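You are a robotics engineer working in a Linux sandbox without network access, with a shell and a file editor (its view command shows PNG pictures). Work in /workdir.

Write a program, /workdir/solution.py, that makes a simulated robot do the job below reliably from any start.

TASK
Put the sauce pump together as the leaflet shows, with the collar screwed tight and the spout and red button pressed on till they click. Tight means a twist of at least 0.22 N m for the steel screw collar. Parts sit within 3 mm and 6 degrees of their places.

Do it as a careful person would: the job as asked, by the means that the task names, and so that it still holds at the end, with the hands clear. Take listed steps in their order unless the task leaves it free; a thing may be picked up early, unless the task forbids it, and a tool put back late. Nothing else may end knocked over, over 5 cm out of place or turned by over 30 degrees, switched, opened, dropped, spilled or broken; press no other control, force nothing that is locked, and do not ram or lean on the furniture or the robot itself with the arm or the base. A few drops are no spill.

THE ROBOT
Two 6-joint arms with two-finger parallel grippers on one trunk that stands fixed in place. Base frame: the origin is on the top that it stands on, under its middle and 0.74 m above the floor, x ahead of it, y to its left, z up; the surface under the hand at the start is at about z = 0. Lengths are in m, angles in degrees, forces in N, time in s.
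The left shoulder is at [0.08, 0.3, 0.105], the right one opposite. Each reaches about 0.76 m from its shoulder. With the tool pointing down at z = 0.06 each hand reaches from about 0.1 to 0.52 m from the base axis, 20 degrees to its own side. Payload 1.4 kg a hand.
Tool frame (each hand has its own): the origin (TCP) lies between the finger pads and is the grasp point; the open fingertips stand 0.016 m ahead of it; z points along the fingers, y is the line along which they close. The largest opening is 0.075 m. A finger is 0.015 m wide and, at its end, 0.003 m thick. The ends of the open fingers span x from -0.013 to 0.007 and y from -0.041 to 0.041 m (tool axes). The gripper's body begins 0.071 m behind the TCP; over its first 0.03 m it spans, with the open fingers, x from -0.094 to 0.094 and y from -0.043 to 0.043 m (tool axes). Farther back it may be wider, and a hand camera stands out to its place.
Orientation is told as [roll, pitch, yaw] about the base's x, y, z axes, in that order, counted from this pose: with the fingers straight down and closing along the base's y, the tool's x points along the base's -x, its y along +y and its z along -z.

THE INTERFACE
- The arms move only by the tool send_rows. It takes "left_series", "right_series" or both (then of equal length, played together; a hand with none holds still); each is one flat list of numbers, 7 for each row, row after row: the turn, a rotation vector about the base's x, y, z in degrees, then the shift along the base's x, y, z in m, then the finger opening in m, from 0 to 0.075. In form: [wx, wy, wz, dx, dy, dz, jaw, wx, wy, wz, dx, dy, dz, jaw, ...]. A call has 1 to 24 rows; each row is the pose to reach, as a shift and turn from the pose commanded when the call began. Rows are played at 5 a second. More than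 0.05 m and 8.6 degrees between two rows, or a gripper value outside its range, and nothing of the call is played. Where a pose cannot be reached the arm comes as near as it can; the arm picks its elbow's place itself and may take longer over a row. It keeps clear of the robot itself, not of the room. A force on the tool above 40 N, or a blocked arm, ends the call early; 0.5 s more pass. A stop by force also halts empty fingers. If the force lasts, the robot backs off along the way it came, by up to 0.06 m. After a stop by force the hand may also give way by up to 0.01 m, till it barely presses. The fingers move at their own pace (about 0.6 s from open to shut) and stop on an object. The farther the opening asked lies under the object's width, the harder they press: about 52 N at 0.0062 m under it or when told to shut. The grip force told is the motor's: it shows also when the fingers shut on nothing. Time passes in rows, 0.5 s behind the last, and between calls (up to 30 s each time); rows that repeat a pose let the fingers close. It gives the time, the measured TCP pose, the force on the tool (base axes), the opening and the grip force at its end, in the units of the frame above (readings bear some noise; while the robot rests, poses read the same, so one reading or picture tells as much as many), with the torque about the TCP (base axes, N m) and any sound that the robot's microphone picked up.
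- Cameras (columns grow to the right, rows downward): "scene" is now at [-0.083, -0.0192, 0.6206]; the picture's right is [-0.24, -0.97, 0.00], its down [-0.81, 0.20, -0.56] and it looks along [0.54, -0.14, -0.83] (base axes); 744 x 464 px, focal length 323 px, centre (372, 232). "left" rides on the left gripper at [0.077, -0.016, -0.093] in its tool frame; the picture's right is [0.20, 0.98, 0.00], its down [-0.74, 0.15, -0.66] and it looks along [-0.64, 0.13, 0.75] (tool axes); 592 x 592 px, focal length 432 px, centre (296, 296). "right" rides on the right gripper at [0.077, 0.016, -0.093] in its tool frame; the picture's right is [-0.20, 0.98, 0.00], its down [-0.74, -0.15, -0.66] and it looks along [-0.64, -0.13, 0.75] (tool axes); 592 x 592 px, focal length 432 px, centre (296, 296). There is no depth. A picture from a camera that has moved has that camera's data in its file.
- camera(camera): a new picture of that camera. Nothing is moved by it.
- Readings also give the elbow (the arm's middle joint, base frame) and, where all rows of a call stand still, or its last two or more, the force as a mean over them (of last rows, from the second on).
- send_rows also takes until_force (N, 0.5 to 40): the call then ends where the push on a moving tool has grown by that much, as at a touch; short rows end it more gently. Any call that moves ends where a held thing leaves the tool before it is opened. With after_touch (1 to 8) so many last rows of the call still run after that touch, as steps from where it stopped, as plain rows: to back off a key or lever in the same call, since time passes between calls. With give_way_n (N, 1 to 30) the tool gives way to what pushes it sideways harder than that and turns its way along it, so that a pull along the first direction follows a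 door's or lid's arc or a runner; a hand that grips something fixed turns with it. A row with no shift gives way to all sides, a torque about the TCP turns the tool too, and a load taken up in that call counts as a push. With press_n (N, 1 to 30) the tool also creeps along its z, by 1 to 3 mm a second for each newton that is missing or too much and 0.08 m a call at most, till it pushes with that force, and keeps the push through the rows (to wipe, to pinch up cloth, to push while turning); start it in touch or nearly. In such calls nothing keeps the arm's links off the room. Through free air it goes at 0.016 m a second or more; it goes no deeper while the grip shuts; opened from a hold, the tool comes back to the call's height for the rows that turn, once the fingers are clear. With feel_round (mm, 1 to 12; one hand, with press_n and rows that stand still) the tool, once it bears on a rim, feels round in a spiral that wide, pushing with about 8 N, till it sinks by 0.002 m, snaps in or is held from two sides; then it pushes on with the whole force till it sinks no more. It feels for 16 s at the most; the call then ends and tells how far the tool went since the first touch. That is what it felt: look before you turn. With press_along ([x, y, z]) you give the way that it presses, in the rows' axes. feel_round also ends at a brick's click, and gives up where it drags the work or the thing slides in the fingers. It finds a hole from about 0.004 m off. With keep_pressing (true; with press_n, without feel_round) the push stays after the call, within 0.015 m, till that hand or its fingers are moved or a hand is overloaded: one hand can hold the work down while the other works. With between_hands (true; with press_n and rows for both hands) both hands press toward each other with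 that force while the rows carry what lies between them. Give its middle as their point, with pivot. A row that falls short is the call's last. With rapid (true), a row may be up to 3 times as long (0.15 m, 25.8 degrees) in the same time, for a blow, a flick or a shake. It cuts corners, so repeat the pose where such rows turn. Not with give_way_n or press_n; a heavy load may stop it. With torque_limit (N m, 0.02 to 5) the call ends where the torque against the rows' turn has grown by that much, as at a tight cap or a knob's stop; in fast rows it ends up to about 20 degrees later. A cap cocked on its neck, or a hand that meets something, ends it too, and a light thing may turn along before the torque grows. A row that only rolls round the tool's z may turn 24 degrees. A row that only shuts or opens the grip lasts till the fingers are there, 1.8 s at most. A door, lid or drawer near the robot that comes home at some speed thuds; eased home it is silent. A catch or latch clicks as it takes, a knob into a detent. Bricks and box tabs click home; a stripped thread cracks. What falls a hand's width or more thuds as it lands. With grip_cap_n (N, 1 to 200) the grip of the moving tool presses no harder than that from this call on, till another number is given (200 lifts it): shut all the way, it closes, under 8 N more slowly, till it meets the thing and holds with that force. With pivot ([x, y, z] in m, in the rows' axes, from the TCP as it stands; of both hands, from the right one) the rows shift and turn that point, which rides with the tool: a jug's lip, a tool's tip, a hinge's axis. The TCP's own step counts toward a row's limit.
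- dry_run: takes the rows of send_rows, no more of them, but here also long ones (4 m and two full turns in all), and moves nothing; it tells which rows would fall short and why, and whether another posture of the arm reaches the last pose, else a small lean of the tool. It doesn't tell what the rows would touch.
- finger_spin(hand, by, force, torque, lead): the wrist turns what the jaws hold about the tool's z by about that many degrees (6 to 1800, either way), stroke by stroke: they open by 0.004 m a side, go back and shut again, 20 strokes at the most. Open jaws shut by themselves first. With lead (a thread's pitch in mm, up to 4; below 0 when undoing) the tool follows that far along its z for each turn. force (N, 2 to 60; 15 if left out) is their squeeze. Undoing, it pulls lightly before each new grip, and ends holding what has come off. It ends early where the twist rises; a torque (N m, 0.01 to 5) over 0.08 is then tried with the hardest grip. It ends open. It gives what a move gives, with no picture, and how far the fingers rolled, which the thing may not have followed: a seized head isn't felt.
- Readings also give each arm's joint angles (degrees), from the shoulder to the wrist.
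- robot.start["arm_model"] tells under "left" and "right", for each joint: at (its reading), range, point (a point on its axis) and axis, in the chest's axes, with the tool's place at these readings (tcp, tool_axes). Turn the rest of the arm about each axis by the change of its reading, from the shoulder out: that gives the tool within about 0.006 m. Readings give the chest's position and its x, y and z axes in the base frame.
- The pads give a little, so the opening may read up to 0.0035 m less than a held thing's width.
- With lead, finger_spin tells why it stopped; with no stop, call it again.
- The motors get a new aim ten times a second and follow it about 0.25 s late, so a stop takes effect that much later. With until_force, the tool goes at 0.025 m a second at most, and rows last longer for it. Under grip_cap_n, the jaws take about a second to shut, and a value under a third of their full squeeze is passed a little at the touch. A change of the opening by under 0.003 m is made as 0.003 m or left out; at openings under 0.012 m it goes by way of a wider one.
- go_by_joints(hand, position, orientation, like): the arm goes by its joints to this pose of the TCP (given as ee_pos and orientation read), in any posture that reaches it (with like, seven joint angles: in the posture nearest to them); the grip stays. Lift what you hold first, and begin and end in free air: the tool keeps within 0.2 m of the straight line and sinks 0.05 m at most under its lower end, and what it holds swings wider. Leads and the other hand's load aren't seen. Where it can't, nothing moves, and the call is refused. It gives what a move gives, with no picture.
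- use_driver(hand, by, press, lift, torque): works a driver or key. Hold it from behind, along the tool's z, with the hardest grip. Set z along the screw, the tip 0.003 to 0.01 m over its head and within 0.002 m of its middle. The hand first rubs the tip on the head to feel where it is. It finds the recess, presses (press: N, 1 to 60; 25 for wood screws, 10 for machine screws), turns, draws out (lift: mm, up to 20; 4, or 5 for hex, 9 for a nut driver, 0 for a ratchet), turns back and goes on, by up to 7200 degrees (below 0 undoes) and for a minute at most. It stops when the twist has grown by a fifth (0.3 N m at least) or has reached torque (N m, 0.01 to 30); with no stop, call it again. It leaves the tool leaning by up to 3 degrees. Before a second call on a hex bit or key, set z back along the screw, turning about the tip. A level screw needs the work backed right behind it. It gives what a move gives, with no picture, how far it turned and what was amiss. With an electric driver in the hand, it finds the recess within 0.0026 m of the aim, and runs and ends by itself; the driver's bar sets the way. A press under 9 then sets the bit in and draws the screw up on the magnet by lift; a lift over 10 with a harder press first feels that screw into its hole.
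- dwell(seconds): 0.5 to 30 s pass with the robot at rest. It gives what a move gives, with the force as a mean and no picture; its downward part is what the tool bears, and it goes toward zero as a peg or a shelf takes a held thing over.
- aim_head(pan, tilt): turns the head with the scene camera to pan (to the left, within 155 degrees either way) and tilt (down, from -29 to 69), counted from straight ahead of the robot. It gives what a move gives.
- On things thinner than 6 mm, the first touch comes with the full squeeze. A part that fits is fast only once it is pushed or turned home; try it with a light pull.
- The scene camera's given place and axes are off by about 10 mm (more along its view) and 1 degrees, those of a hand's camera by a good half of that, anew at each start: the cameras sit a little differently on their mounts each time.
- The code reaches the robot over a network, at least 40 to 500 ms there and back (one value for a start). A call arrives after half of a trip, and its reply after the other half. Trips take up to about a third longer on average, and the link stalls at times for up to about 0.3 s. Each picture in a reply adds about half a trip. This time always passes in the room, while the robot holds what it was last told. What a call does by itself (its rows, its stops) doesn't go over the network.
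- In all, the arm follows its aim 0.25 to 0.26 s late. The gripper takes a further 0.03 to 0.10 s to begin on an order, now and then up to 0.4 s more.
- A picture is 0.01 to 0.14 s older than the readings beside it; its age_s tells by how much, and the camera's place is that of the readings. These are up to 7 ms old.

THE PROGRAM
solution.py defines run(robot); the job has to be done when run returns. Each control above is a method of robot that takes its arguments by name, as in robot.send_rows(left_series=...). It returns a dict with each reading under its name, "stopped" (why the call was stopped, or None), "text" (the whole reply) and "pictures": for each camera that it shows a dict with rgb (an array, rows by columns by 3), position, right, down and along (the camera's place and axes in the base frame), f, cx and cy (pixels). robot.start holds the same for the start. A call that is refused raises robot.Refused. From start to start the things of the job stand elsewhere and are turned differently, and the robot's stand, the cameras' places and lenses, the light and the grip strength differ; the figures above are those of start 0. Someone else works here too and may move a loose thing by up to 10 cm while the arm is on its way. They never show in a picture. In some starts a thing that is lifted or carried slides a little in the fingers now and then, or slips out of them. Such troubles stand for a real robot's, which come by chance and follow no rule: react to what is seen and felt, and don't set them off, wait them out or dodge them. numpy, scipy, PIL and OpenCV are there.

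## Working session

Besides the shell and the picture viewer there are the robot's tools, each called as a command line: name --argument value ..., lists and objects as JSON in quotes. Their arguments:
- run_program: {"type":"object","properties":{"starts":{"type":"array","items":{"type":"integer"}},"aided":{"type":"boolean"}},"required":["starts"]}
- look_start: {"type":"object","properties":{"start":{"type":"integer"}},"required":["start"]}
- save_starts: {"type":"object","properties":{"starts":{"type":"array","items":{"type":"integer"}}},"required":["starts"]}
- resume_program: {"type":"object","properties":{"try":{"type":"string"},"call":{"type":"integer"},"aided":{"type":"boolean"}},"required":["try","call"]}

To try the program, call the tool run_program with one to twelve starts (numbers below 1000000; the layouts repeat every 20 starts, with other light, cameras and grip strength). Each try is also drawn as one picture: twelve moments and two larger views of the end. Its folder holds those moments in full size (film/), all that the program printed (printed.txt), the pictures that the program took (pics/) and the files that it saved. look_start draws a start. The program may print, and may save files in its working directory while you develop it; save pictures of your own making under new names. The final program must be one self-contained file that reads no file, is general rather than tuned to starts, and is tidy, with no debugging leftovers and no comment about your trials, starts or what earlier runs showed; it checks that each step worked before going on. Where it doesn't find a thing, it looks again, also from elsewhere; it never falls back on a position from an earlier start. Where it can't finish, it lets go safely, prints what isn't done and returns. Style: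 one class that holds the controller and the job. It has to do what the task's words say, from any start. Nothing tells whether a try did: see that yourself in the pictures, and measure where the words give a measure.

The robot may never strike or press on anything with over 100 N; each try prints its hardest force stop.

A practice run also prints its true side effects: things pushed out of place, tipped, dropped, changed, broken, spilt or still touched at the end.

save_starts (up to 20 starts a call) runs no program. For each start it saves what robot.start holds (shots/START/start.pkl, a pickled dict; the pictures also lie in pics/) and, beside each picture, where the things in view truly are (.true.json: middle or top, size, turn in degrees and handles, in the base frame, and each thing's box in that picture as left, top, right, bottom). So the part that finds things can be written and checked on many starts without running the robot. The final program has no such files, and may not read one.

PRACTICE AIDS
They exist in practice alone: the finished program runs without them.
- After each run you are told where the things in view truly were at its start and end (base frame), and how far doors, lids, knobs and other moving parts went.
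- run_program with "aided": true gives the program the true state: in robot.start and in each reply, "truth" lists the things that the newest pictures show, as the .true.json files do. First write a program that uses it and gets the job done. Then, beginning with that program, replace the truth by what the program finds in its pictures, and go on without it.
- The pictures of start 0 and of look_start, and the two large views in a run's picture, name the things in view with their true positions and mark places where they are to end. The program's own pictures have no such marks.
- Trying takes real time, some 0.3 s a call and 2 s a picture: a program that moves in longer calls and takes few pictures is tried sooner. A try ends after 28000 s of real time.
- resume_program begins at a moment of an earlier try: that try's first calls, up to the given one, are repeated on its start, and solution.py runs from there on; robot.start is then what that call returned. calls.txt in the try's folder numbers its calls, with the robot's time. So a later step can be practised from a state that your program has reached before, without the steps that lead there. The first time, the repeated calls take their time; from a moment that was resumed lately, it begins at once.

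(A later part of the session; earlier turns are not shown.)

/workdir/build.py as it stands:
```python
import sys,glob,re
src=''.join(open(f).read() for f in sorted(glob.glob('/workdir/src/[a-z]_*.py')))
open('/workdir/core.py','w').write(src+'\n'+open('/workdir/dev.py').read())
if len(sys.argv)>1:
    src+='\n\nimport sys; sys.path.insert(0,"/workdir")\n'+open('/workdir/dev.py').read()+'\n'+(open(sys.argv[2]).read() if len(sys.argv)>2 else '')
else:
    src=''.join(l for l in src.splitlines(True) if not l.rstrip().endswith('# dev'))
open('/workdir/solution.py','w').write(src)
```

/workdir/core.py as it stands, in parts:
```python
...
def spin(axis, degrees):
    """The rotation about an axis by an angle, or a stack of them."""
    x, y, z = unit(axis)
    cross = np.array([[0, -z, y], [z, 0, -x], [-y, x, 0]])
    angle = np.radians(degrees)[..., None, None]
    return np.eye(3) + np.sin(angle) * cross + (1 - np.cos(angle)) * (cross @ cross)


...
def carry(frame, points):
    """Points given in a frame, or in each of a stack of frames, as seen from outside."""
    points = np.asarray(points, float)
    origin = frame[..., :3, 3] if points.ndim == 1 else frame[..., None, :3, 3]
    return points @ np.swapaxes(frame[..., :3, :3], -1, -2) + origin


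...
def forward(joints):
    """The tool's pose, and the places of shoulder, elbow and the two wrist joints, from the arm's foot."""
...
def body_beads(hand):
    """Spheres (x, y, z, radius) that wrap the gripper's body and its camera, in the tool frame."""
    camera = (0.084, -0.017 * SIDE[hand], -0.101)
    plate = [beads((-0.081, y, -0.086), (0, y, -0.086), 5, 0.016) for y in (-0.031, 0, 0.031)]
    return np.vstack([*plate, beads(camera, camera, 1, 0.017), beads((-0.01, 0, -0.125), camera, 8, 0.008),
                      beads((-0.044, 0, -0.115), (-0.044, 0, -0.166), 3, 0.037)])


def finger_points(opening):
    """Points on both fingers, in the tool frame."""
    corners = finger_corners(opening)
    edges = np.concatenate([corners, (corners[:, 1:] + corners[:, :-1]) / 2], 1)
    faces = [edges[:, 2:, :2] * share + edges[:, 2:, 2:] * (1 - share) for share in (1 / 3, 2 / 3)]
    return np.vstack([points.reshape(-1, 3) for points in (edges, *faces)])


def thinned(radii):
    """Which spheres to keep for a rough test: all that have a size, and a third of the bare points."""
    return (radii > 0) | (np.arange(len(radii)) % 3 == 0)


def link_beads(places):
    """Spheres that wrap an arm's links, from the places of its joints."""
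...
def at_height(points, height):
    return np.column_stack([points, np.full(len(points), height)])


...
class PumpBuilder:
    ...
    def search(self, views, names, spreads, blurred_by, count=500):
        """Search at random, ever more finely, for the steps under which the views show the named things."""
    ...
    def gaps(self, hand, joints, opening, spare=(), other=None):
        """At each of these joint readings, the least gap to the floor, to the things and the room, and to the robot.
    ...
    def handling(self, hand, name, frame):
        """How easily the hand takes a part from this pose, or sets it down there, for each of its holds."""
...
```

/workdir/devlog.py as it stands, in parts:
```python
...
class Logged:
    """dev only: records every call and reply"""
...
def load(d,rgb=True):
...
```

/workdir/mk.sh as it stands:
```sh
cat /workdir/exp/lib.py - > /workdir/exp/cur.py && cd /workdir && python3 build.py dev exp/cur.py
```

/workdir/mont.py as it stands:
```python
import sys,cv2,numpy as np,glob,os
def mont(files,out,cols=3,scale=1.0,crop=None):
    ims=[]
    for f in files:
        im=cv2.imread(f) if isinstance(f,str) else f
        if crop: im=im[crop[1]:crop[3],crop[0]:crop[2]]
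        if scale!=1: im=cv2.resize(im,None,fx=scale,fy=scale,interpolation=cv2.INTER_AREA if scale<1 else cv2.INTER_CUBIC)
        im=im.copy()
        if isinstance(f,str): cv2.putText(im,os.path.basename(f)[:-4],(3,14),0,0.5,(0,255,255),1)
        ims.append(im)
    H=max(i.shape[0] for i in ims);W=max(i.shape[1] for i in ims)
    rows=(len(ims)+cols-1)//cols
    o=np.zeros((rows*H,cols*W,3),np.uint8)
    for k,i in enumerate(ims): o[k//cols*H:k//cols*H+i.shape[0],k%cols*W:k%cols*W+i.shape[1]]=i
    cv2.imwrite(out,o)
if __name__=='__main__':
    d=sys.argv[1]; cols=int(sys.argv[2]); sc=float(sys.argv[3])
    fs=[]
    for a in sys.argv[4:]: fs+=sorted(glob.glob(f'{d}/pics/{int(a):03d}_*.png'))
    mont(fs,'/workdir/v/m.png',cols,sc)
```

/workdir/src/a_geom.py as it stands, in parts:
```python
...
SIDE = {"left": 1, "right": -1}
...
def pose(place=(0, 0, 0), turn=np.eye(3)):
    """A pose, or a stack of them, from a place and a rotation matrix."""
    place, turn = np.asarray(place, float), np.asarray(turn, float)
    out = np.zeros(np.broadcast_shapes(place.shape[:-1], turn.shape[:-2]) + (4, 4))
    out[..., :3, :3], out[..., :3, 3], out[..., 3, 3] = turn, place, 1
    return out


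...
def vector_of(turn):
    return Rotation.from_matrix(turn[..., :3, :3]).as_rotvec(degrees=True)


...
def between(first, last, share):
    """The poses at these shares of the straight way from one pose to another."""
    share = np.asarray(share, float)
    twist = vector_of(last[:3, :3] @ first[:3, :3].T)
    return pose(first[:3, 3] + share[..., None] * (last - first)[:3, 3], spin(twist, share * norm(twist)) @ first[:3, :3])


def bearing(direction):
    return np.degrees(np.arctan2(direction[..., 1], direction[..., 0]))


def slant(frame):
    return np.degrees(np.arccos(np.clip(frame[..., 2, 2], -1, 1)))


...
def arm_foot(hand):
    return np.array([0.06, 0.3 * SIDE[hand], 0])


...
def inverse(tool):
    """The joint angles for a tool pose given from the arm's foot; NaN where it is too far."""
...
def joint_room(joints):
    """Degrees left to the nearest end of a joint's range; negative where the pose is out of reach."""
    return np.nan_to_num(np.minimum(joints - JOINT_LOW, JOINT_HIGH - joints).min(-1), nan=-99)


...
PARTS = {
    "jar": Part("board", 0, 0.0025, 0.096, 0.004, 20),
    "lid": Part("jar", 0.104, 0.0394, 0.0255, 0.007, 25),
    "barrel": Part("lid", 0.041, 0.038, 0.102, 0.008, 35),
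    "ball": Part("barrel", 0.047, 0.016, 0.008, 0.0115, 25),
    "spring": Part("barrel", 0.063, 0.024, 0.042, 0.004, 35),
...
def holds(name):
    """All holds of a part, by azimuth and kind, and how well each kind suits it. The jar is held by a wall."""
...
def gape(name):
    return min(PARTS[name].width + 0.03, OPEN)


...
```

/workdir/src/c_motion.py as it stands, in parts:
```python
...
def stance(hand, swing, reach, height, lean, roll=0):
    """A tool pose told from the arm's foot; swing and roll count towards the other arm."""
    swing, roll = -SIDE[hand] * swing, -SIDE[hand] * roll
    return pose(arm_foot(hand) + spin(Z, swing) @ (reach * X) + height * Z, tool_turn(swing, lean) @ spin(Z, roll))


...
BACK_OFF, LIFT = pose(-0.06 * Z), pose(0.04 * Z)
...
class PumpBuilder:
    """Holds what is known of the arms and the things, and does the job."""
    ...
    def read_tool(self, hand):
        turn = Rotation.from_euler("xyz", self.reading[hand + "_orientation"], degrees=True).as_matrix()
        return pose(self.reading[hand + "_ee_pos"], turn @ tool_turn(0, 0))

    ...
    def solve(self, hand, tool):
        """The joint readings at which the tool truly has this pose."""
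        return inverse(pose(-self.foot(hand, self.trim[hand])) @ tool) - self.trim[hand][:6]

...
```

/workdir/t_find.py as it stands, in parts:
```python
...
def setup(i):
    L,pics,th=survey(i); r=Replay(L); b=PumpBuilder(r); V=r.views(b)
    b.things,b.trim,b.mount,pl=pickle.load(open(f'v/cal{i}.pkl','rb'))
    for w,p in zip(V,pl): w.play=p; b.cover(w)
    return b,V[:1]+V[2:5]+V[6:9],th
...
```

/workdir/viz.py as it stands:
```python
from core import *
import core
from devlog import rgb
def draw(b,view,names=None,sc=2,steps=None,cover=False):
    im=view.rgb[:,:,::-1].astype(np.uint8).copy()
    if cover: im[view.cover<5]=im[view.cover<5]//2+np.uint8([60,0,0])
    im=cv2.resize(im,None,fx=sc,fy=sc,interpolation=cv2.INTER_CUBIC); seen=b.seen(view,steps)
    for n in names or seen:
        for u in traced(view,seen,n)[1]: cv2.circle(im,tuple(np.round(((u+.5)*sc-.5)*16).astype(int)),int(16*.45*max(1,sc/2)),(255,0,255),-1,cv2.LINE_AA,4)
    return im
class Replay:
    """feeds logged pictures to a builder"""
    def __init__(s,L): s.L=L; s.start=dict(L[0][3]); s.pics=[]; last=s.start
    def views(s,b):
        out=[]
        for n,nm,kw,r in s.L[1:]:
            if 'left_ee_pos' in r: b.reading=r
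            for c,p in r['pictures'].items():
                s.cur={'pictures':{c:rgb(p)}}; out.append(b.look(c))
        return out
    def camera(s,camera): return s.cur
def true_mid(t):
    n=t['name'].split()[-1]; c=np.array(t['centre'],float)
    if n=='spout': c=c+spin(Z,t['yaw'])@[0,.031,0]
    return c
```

```bash
cd /workdir && export OMP_NUM_THREADS=1 OPENBLAS_NUM_THREADS=1; cat > t_x.py <<'E'
from t_find import *
for i,n in ((1,'collar'),(1,'spout'),(3,'spout'),(7,'spout'),(7,'button'),(17,'spout'),(7,'piston'),(0,'spring')):
    b,V,th=setup(i); b.things=pickle.load(open(f'v/things{i}.pkl','rb')); F=b.things[n]
    for k in PARTS:
        if k==n: break
        if k!='jar': b.things.pop(k,None)
    h='right' if F[1,3]<0 else 'left'; grid,lk=holds(n); T=F@grid
    print(i,n,(F[:3,3]*1000).round(),round(slant(F)),round(bearing(F[:3,0])),'true',th[n]['centre'],th[n]['tilt'],'r',round(norm((F[:3,3]-arm_foot(h))[:2])*1000),'hand',[b.handling(hh,n,F).max().round(2) for hh in SIDE])
    ok=(np.abs(T[...,2,1])<0.5)&(T[...,2,2]<-0.2)&(lk>0); T=T[ok]
    res=[]
    for S in (T,T@BACK_OFF,LIFT@T):
        q=b.solve(h,S); room=joint_room(q); g=b.gaps(h,np.nan_to_num(q),gape(n),(n,)); res.append(np.vstack([room,g*1000]))
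    res=np.array(res); sc=res.min((0,1)); k=sc.argmax(); print('   best',res[:,:,k].round().tolist(),'lean',round(180-slant(T[k])),b.solve(h,T[k]).round())
E
python3 t_x.py; python3 - <<'E'
import cv2
from mont import mont
mont([cv2.imread(f'v/f{i}.png')[:,500:] for i in (1,3,7,17)],'v/m.png',2,0.9)
E
```

```text
1 collar [ 163. -252.   12.] 0 0 true [0.163, -0.252, 0.025] 0 r 113 hand [0.0, 0.0]
   best [[25.0, 5.0, 49.0, -10.0], [11.0, 64.0, 74.0, 7.0], [15.0, 45.0, 69.0, -5.0]] lean 10 [ 17. -16.  51.  61.   4.  13.]
1 spout [ 161. -389.   12.] 0 126 true [0.187, -0.37, 0.029] 0 r 135 hand [0.0, 0.14]
   best [[27.0, 5.0, 171.0, 3.0], [12.0, 64.0, 215.0, 15.0], [17.0, 45.0, 184.0, 4.0]] lean 10 [-62. -14.  50.  59.   6.  27.]
3 spout [ 159. -321.   12.] 0 106 true [0.189, -0.309, 0.029] 0 r 102 hand [0.0, 0.0]
   best [[24.0, 5.0, 85.0, -24.0], [10.0, 64.0, 198.0, -5.0], [14.0, 45.0, 238.0, -20.0]] lean 10 [  5. -21.  55.  62.  -5. -20.]
7 spout [ 138. -383.    0.] 0 171 true [0.144, -0.35, 0.017] 0 r 114 hand [0.0, 0.0]
   best [[26.0, -6.0, 105.0, -5.0], [11.0, 54.0, 152.0, -1.0], [16.0, 34.0, 138.0, -6.0]] lean 0 [-56. -22.  57.  59.   2.  46.]
7 button [ 153. -214.    9.] 26 0 true [0.152, -0.214, 0.016] 30 r 127 hand [0.0, 0.0]
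   best [[24.0, 5.0, -1.0, -6.0], [12.0, 65.0, 6.0, -1.0], [19.0, 45.0, 2.0, 0.0]] lean 17 [ 44. -31.  59.  57. -12.  37.]
17 spout [ 182. -279.   12.] 0 99 true [0.212, -0.272, 0.029] 0 r 124 hand [0.0, 0.0]
   best [[27.0, 6.0, 152.0, 1.0], [12.0, 66.0, 148.0, 22.0], [17.0, 46.0, 153.0, 19.0]] lean 0 [ -1. -21.  53.  59.   2.  30.]
7 piston [426. -71.  10.] 58 14 true [0.46, -0.069, 0.031] 58 r 432 hand [0.35, 0.39]
   best [[55.0, 29.0, 6.0, 41.0], [52.0, 69.0, 43.0, 41.0], [55.0, 69.0, 26.0, 41.0]] lean 48 [ 34.  24.  12.  17. -25.  27.]
0 spring [477. 173.  12.] 90 11 true [0.496, 0.176, 0.011] 90 r 436 hand [0.53, 0.0]
   best [[24.0, 6.0, 27.0, 41.0], [14.0, 64.0, 53.0, 41.0], [15.0, 46.0, 37.0, 41.0]] lean 15 [-14.  47. -29.  62.   6. -27.]
```

View /workdir/v/m.png

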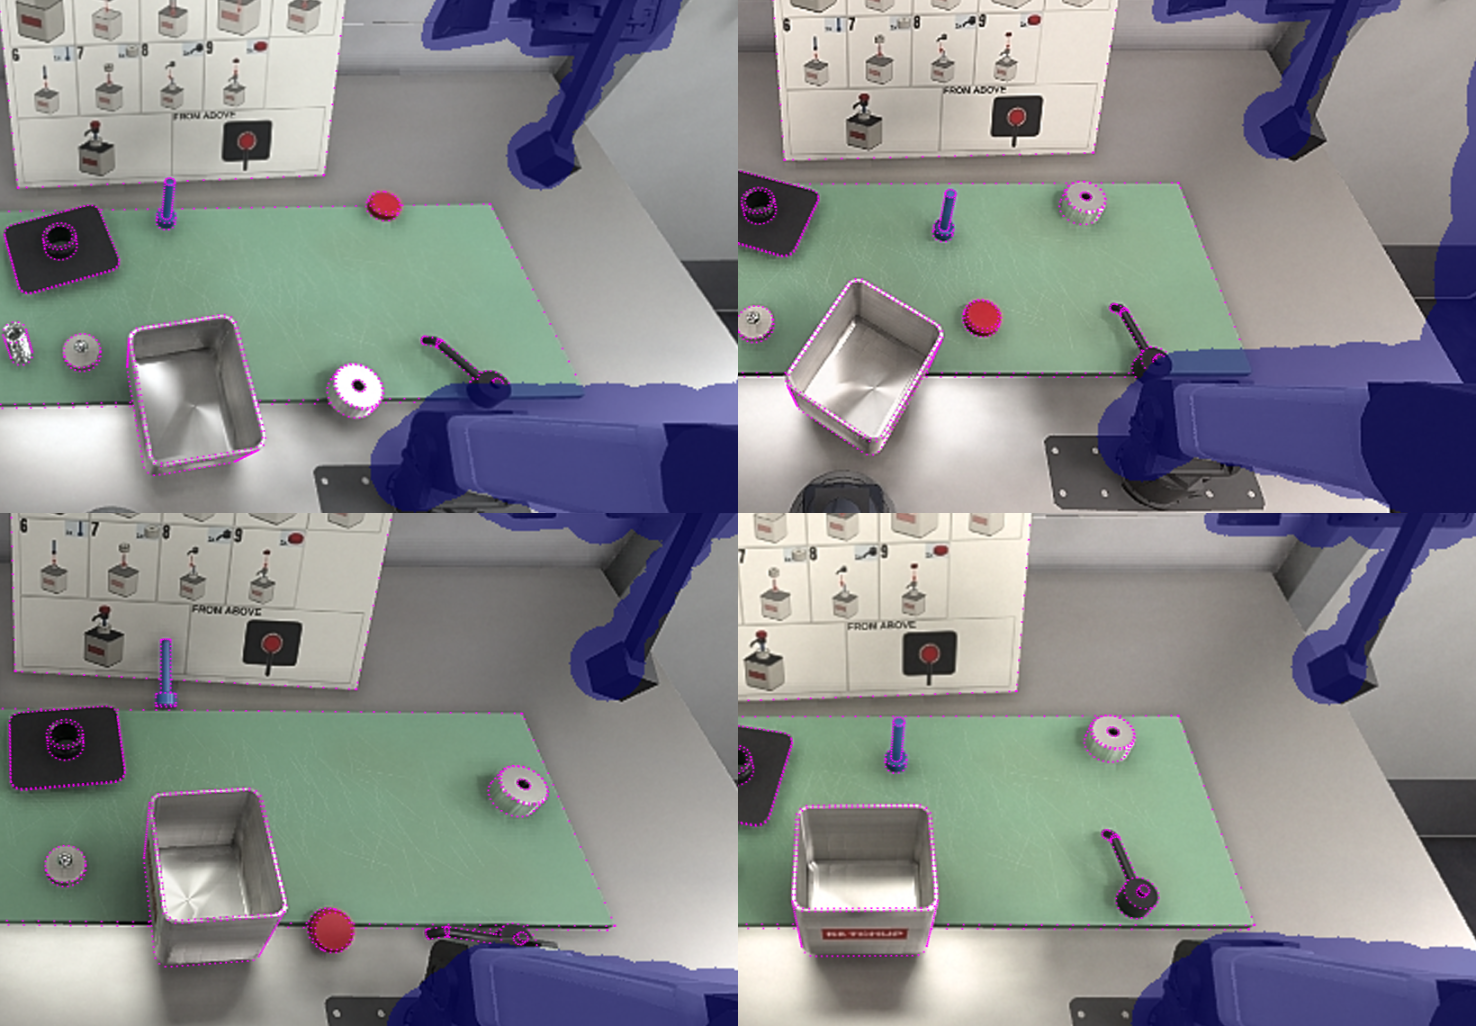

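```bash
cd /workdir && sh mk.sh <<'E'
def run(robot):
    b=PumpBuilder(Logged(robot)); h='right'; now=b.read_tool(h); rng=np.random.default_rng(1); out=[]
    while len(out)<160:
        sw,z,lean,roll=rng.uniform(-50,50),rng.uniform(0.015,0.11),rng.uniform(-25,20),rng.uniform(-110,110)
        A,B=stance(h,sw,0.24,z,lean,roll),stance(h,sw,0.05,z,lean,roll)
        S=between(A,B,np.linspace(0,1,20)); room=joint_room(inverse(pose(-arm_foot(h))@S))
        if room[:14].min()<1: continue
        rows=np.c_[vector_of(S@inv(now)),(S-now)[:,:3,3],np.full(len(S),0.062)]
        try: r=b.robot.dry_run(right_series=rows.ravel().tolist())['text']
        except robot.Refused as e: r='REFUSED '+str(e)
        out.append((sw,z,lean,roll,r))
    pickle.dump(out,open('dry.pkl','wb'))
E
```

```text
(no output)
```

resume_program --try "018_start14" --call 1

```text
start 14: the program crashed; ended at 2 s after 0 calls; force stops 0; side effects: none; picture: runs/025_start14/film.png
truly, at the start (base frame, m): steel pump jar middle [0.223, -0.048, 0.068], turned -89.0 degrees; black pump lid middle [0.345, 0.122, 0.029], turned -89.0 degrees; white pump barrel middle [0.287, 0.227, 0.065], turned -168.0 degrees; steel valve ball middle [0.225, 0.104, 0.03], turned -89.0 degrees; steel spring middle [0.22, 0.164, 0.04], turned 73.0 degrees; blue piston middle [0.329, -0.241, 0.052], turned -111.0 degrees; steel screw collar middle [0.381, -0.312, 0.025], turned -135.0 degrees; black pump spout middle [0.185, -0.338, 0.029], turned -130.0 degrees; red push button middle [0.191, -0.152, 0.02], turned -68.0 degrees; ball rest middle [0.225, 0.104, 0.018], turned -89.0 degrees; green prep board middle [0.304, -0.045, 0.006], turned -89.0 degrees; sauce pump leaflet middle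 [0.559, 0.024, 0.133], turned -89.0 degrees
truly, at the end (base frame, m): steel pump jar middle [0.223, -0.048, 0.068], turned -89.0 degrees; black pump lid middle [0.345, 0.122, 0.029], turned -89.0 degrees; white pump barrel middle [0.287, 0.227, 0.065], turned -168.0 degrees; steel valve ball middle [0.225, 0.104, 0.03], turned -89.0 degrees; steel spring middle [0.22, 0.164, 0.04], turned 73.0 degrees; blue piston middle [0.329, -0.241, 0.052], turned -111.0 degrees; steel screw collar middle [0.381, -0.312, 0.025], turned -135.0 degrees; black pump spout middle [0.185, -0.338, 0.029], turned -130.0 degrees; red push button middle [0.191, -0.152, 0.02], turned -68.0 degrees; green prep board middle [0.304, -0.045, 0.006], turned -89.0 degrees; ball rest middle [0.225, 0.104, 0.018], turned -89.0 degrees; sauce pump leaflet middle [0.559, 0.024, 0.133], turned -89.0 degrees
Traceback (most recent call last):
  File "solution.py", line 1541, in run
    b=PumpBuilder(Logged(robot)); h='right'; now=b.read_tool(h); rng=np.random.default_rng(1); out=[]
  File "solution.py", line 806, in __init__
    self.told_mount = {hand: inv(self.read_tool(hand)) @ told_pose(robot.start["pictures"][hand]) for hand in SIDE}
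                                                                   ~~~~~~~~~~~~~~~~~~~~~~~^^^^^^
KeyError: 'left'
```

```bash
cd /workdir && python3 - <<'E'
import pickle,glob
D=pickle.load(open(sorted(glob.glob('runs/*/dry.pkl'))[-1],'rb'))
for d in D[:4]: print([round(x,2) for x in d[:4]],d[4][:600])
E
```

```text
Traceback (most recent call last):
  File "<stdin>", line 2, in <module>
IndexError: list index out of range
```

```bash
cd /workdir && sed -i "s#b=PumpBuilder(Logged(robot)); h='right'#b=_resume(robot,'/workdir/runs/018_start14/st_survey.pkl',1); h='right'#" exp/cur.py && python3 build.py dev exp/cur.py
```

```text
(no output)
```

resume_program --try "018_start14" --call 1

```text
start 14: the program ran to its end; ended at 10 s after 160 calls; force stops 0; side effects: none; picture: runs/026_start14/film.png
truly, at the start (base frame, m): steel pump jar middle [0.223, -0.048, 0.068], turned -89.0 degrees; black pump lid middle [0.345, 0.122, 0.029], turned -89.0 degrees; white pump barrel middle [0.287, 0.227, 0.065], turned -168.0 degrees; steel valve ball middle [0.225, 0.104, 0.03], turned -89.0 degrees; steel spring middle [0.22, 0.164, 0.04], turned 73.0 degrees; blue piston middle [0.329, -0.241, 0.052], turned -111.0 degrees; steel screw collar middle [0.381, -0.312, 0.025], turned -135.0 degrees; black pump spout middle [0.185, -0.338, 0.029], turned -130.0 degrees; red push button middle [0.191, -0.152, 0.02], turned -68.0 degrees; ball rest middle [0.225, 0.104, 0.018], turned -89.0 degrees; green prep board middle [0.304, -0.045, 0.006], turned -89.0 degrees; sauce pump leaflet middle [0.559, 0.024, 0.133], turned -89.0 degrees
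truly, at the end (base frame, m): steel pump jar middle [0.223, -0.048, 0.068], turned -89.0 degrees; black pump lid middle [0.345, 0.122, 0.029], turned -89.0 degrees; white pump barrel middle [0.287, 0.227, 0.065], turned -168.0 degrees; steel valve ball middle [0.225, 0.104, 0.03], turned -89.0 degrees; steel spring middle [0.22, 0.164, 0.04], turned 73.0 degrees; blue piston middle [0.329, -0.241, 0.052], turned -111.0 degrees; steel screw collar middle [0.381, -0.312, 0.025], turned -135.0 degrees; black pump spout middle [0.185, -0.338, 0.029], turned -130.0 degrees; red push button middle [0.191, -0.152, 0.02], turned -68.0 degrees; green prep board middle [0.304, -0.045, 0.006], turned -89.0 degrees; ball rest middle [0.225, 0.104, 0.018], turned -89.0 degrees; sauce pump leaflet middle [0.559, 0.024, 0.133], turned -89.0 degrees
```

```bash
cd /workdir && python3 - <<'E'
import pickle,glob
D=pickle.load(open(sorted(glob.glob('runs/*/dry.pkl'))[-1],'rb'))
for d in D[:4]: print([round(x,2) for x in d[:4]],d[4][:600])
E
```

```text
[-18.82, 0.06, 12.25, -19.98] right hand would fall short: row 8, 9, 10, 11, 12, 13, 14, 15, 16, 17, 18, 19, 20 (row 8: the arm would meet the robot's body; short by 0.008 m and 0.0 degrees; no clear posture reaches the last pose from here)
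[4.96, 0.02, 8.91, 8.39] right hand would fall short: row 8, 9, 10, 11, 12, 13, 14, 15, 16, 17, 18, 19, 20 (row 8: the arm would meet the robot's body; short by 0.005 m and 0.0 degrees; no clear posture reaches the last pose from here)
[-17.03, 0.09, -11.36, -10.23] right hand would fall short: row 16, 17, 18, 19, 20 (row 16: the arm would meet the robot's body; short by 0.013 m and 0.0 degrees; no clear posture reaches the last pose from here)
[-36.6, 0.05, -15.84, -52.29] right hand would fall short: row 16, 17, 18, 19, 20 (row 16: the arm would meet the robot's body; short by 0.008 m and 0.0 degrees; no clear posture reaches the last pose from here)
```

```bash
cd /workdir && export OMP_NUM_THREADS=1 OPENBLAS_NUM_THREADS=1; cat > t_x.py <<'E'
from core import *; import re,glob
D=pickle.load(open(sorted(glob.glob('runs/*/dry.pkl'))[-1],'rb')); h='right'; S=[]
for sw,z,lean,roll,r in D:
    m=re.search(r"\(row (\d+): ([^;]*); short by ([\d.]+) m",r)
    if m and 'body' in m.group(2):
        rr=0.24-0.01*(int(m.group(1))-1)+float(m.group(3)); S.append((sw,z,lean,roll,rr))
    else: print(r[:150])
S=np.array(S); print(len(S))
pickle.dump(S,open('v/dry.pkl','wb'))
out=[]
for s in S:
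    T=pose(-arm_foot(h))@stance(h,s[0],s[4],s[1],s[2],s[3]); q=inverse(T); P=forward(q)[1]
    B=body_beads(h); c=carry(T,B[:,:3]); c=c@spin(Z,q[0])
    f=carry(T,finger_points(0.062))@spin(Z,q[0])
    rad=np.hypot(c[:,0],c[:,1])-B[:,3]; k=rad[:16].argmin()
    out.append((*s[:1],s[1]*1000,*s[2:4],s[4]*1000,q[1],*c[15]*1000,rad[15]*1000,rad[:15].min()*1000,np.hypot(f[:,0],f[:,1]).min()*1000,rad[-3:].min()*1000))
out=np.array(out); print('sw z lean roll r q2 | cam xyz | camgap plate finger motor')
for o in out[np.argsort(out[:,3])][::3]: print(o.round().astype(int))
E
python3 t_x.py
```

```text
160
sw z lean roll r q2 | cam xyz | camgap plate finger motor
[ -29   28   19 -109  146  -51   69 -133  127  133   66   61   51]
[  17   81  -18 -105  113  -20  120 -122  176  154   89   73  107]
[ -12   74   -3 -102  124  -32   93 -124  175  138   78   66   91]
[  15   71  -22  -99  109  -14  116 -119  166  150   95   71  115]
[  50   38  -13  -94  136  -14  123 -119  139  154  110   94  129]
[ -27   30   -9  -92  120  -21   93 -116  132  132   87   74  107]
[ -34  107   -2  -85  110  -33   54 -107  209  103   66   53   89]
[ -42   61  -15  -81  110  -17   83 -106  167  117   87   70  117]
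[ 33  21  12 -74 135 -38  43 -98 111  90  72  63  83]
[ 31  47  -1 -67 127 -26  57 -89 149  89  84  72 114]
[ 11  19 -21 -64 100  -6  70 -85 132  93  90  64 127]
[-13  60 -19 -61 101 -12  66 -81 174  88  89  66 127]
[ 14  96   2 -53 106 -32  22 -65 195  52  65  60  95]
[ 21  84  11 -50 116 -40  14 -60 170  45  62  62  79]
[-48  62  19 -47 136 -43  22 -59 135  46  73  76  79]
[ 36  85   2 -47 105 -32  19 -56 183  42  66  65  96]
[-12 109  -7 -44  99 -25  29 -53 218  44  74  71 110]
[ 23  61  10 -31 161 -25  59 -37 146  52 116 121 133]
[  9  95   8 -30 121 -33  22 -31 184  21  82  90 101]
[ -7  80 -18 -25  89 -14  39 -24 202  29  91  71 126]
[-19  64 -13 -24 109 -12  49 -23 181  37 104  91 138]
[-19  55  12 -20 178 -22  72 -19 136  58 136 146 147]
[-10  16 -13 -17 138  -1  77 -14 133  62 136 123 169]
[-17  90 -11 -10 103 -17  39   0 206  22 103  93 131]
[ -8  70  18  -9 186 -27  73   0 138  56 141 155 138]
[  2  44 -17  -3 120  -3  69  11 165  53 129 112 159]
[ 10 102   6   0 111 -33  17  17 194   7  86 102 100]
[-28  62 -21   3  96  -7  54  22 186  41 110  89 141]
[-45  32 -16   8 111  -5  61  31 151  51 119 101 148]
[ -1  65  -3   9 116 -21  41  32 170  35 104 108 129]
[-37  61  -9  10 107 -17  42  33 173  36 103  98 131]
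[-47  33   5  16 140 -23  52  43 126  50 111 121 130]
[ 36 103  17  20  82 -52 -26  40 178  31  39  52  37]
[  6  52  11  23 112 -38  17  52 138  37  73  84  85]
[-30  60  -8  25  96 -22  35  55 170  49  83  79 115]
[ 15  56  14  29 101 -46   1  57 138  40  55  67  63]
[-25  25  -4  31  98 -23  32  63 129  54  76  78 108]
[ -6  75  -8  39  90 -25  36  74 183  65  70  66 105]
[-23  16   4  48 110 -31  39  87 113  78  67  65  95]
[ 34 104  -5  51 102 -27  51  90 208  87  72  66 107]
[ 34  63  -2  56 112 -27  60  97 166  97  75  67 108]
[-24  83  18  58 132 -44  39 100 169  90  66  64  71]
[ -5 106  18  65 124 -46  34 106 196  95  56  51  62]
[  3  57   1  69 127 -28  82 113 158 122  81  69 108]
[ 25  27  11  73 138 -36  75 117 124 122  77  67  88]
[-31  52 -15  75 112 -16 107 116 151 141  89  72 121]
[ 17 102  12  85 124 -43  65 125 203 124  60  51  66]
[ 13  91  15  89 135 -45  76 129 193 133  67  60  66]
[  4  50  14  91 148 -41  99 131 153 148  81  74  79]
[ 12  89   3  92 121 -36  96 127 191 143  70  60  83]
[  2  44  -7  97 125 -24 133 127 141 167  88  74 104]
[ 12  39  -7  98 126 -24 136 127 135 169  88  75 104]
[ 22  52 -12 102 117 -23 141 125 144 171  86  71 102]
[ 25  42  -3 106 135 -28 148 127 140 178  88  76  99]
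```

```bash
cd /workdir && export OMP_NUM_THREADS=1 OPENBLAS_NUM_THREADS=1; cat > t_x.py <<'E'
from core import *
S=pickle.load(open('v/dry.pkl','rb')); h='right'
T=np.array([pose(-arm_foot(h))@stance(h,s[0],s[4],s[1],s[2],s[3]) for s in S]); q=inverse(T); ok=~np.isnan(q).any(1); S,T,q=S[ok],T[ok],q[ok]
own=link_beads(forward(q)[1])[:,:11,:3]
R=np.vstack([at_height(finger_points(0.062),0),body_beads(h)]); R=R[thinned(R[:,3])]
C=carry(T,R[:,:3]); D=norm(C[:,:,None]-own[:,None],axis=-1)-R[:,3,None]
def gap(p): return (D-np.r_[p[0],p[1],p[2],p[2],[p[3]]*7]).min((1,2))
r=least_squares(lambda p:gap(p)*1000,[0.04,0.045,0.046,0.032],loss='soft_l1'); print(r.x*1000); g=gap(r.x)*1000; print(np.percentile(g,[0,5,25,50,75,95,100]))
for i in np.argsort(-g)[:10]: print((S[i]*(1,1000,1,1,1000)).round(),g[i].round(1))
print()
for i in np.argsort(g)[:5]: print((S[i]*(1,1000,1,1,1000)).round(),g[i].round(1))
E
python3 t_x.py
```

```text
[40.  48.  53.  33.4]
[-13.6  -7.6  -2.3   0.    2.4   6.2  23.6]
[-38.  49. -21.  22. 108.] 23.6
[ 50.  38. -13. -94. 136.] 22.1
[-26.  18.  10.  99. 154.] 19.2
[-43.  22. -21.  73. 119.] 15.9
[-30.  60.  -8.  25.  96.] 12.0
[-42.  45. -14.  54. 115.] 11.3
[ 36.  56. -25. -63. 110.] 7.3
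[  4.  50.  14.  91. 148.] 6.9
[ 37.  34. -20. -23. 115.] 6.1
[  2.  44. -17.  -3. 120.] 5.9

[ 37.  28.  11.  39. 106.] -13.6
[-47.  33.   5.  16. 140.] -12.8
[ 34.  42. -15.  31.  70.] -12.4
[ 34.  20.  -8.  13. 122.] -10.8
[ 15.  56.  14.  29. 101.] -9.1
```

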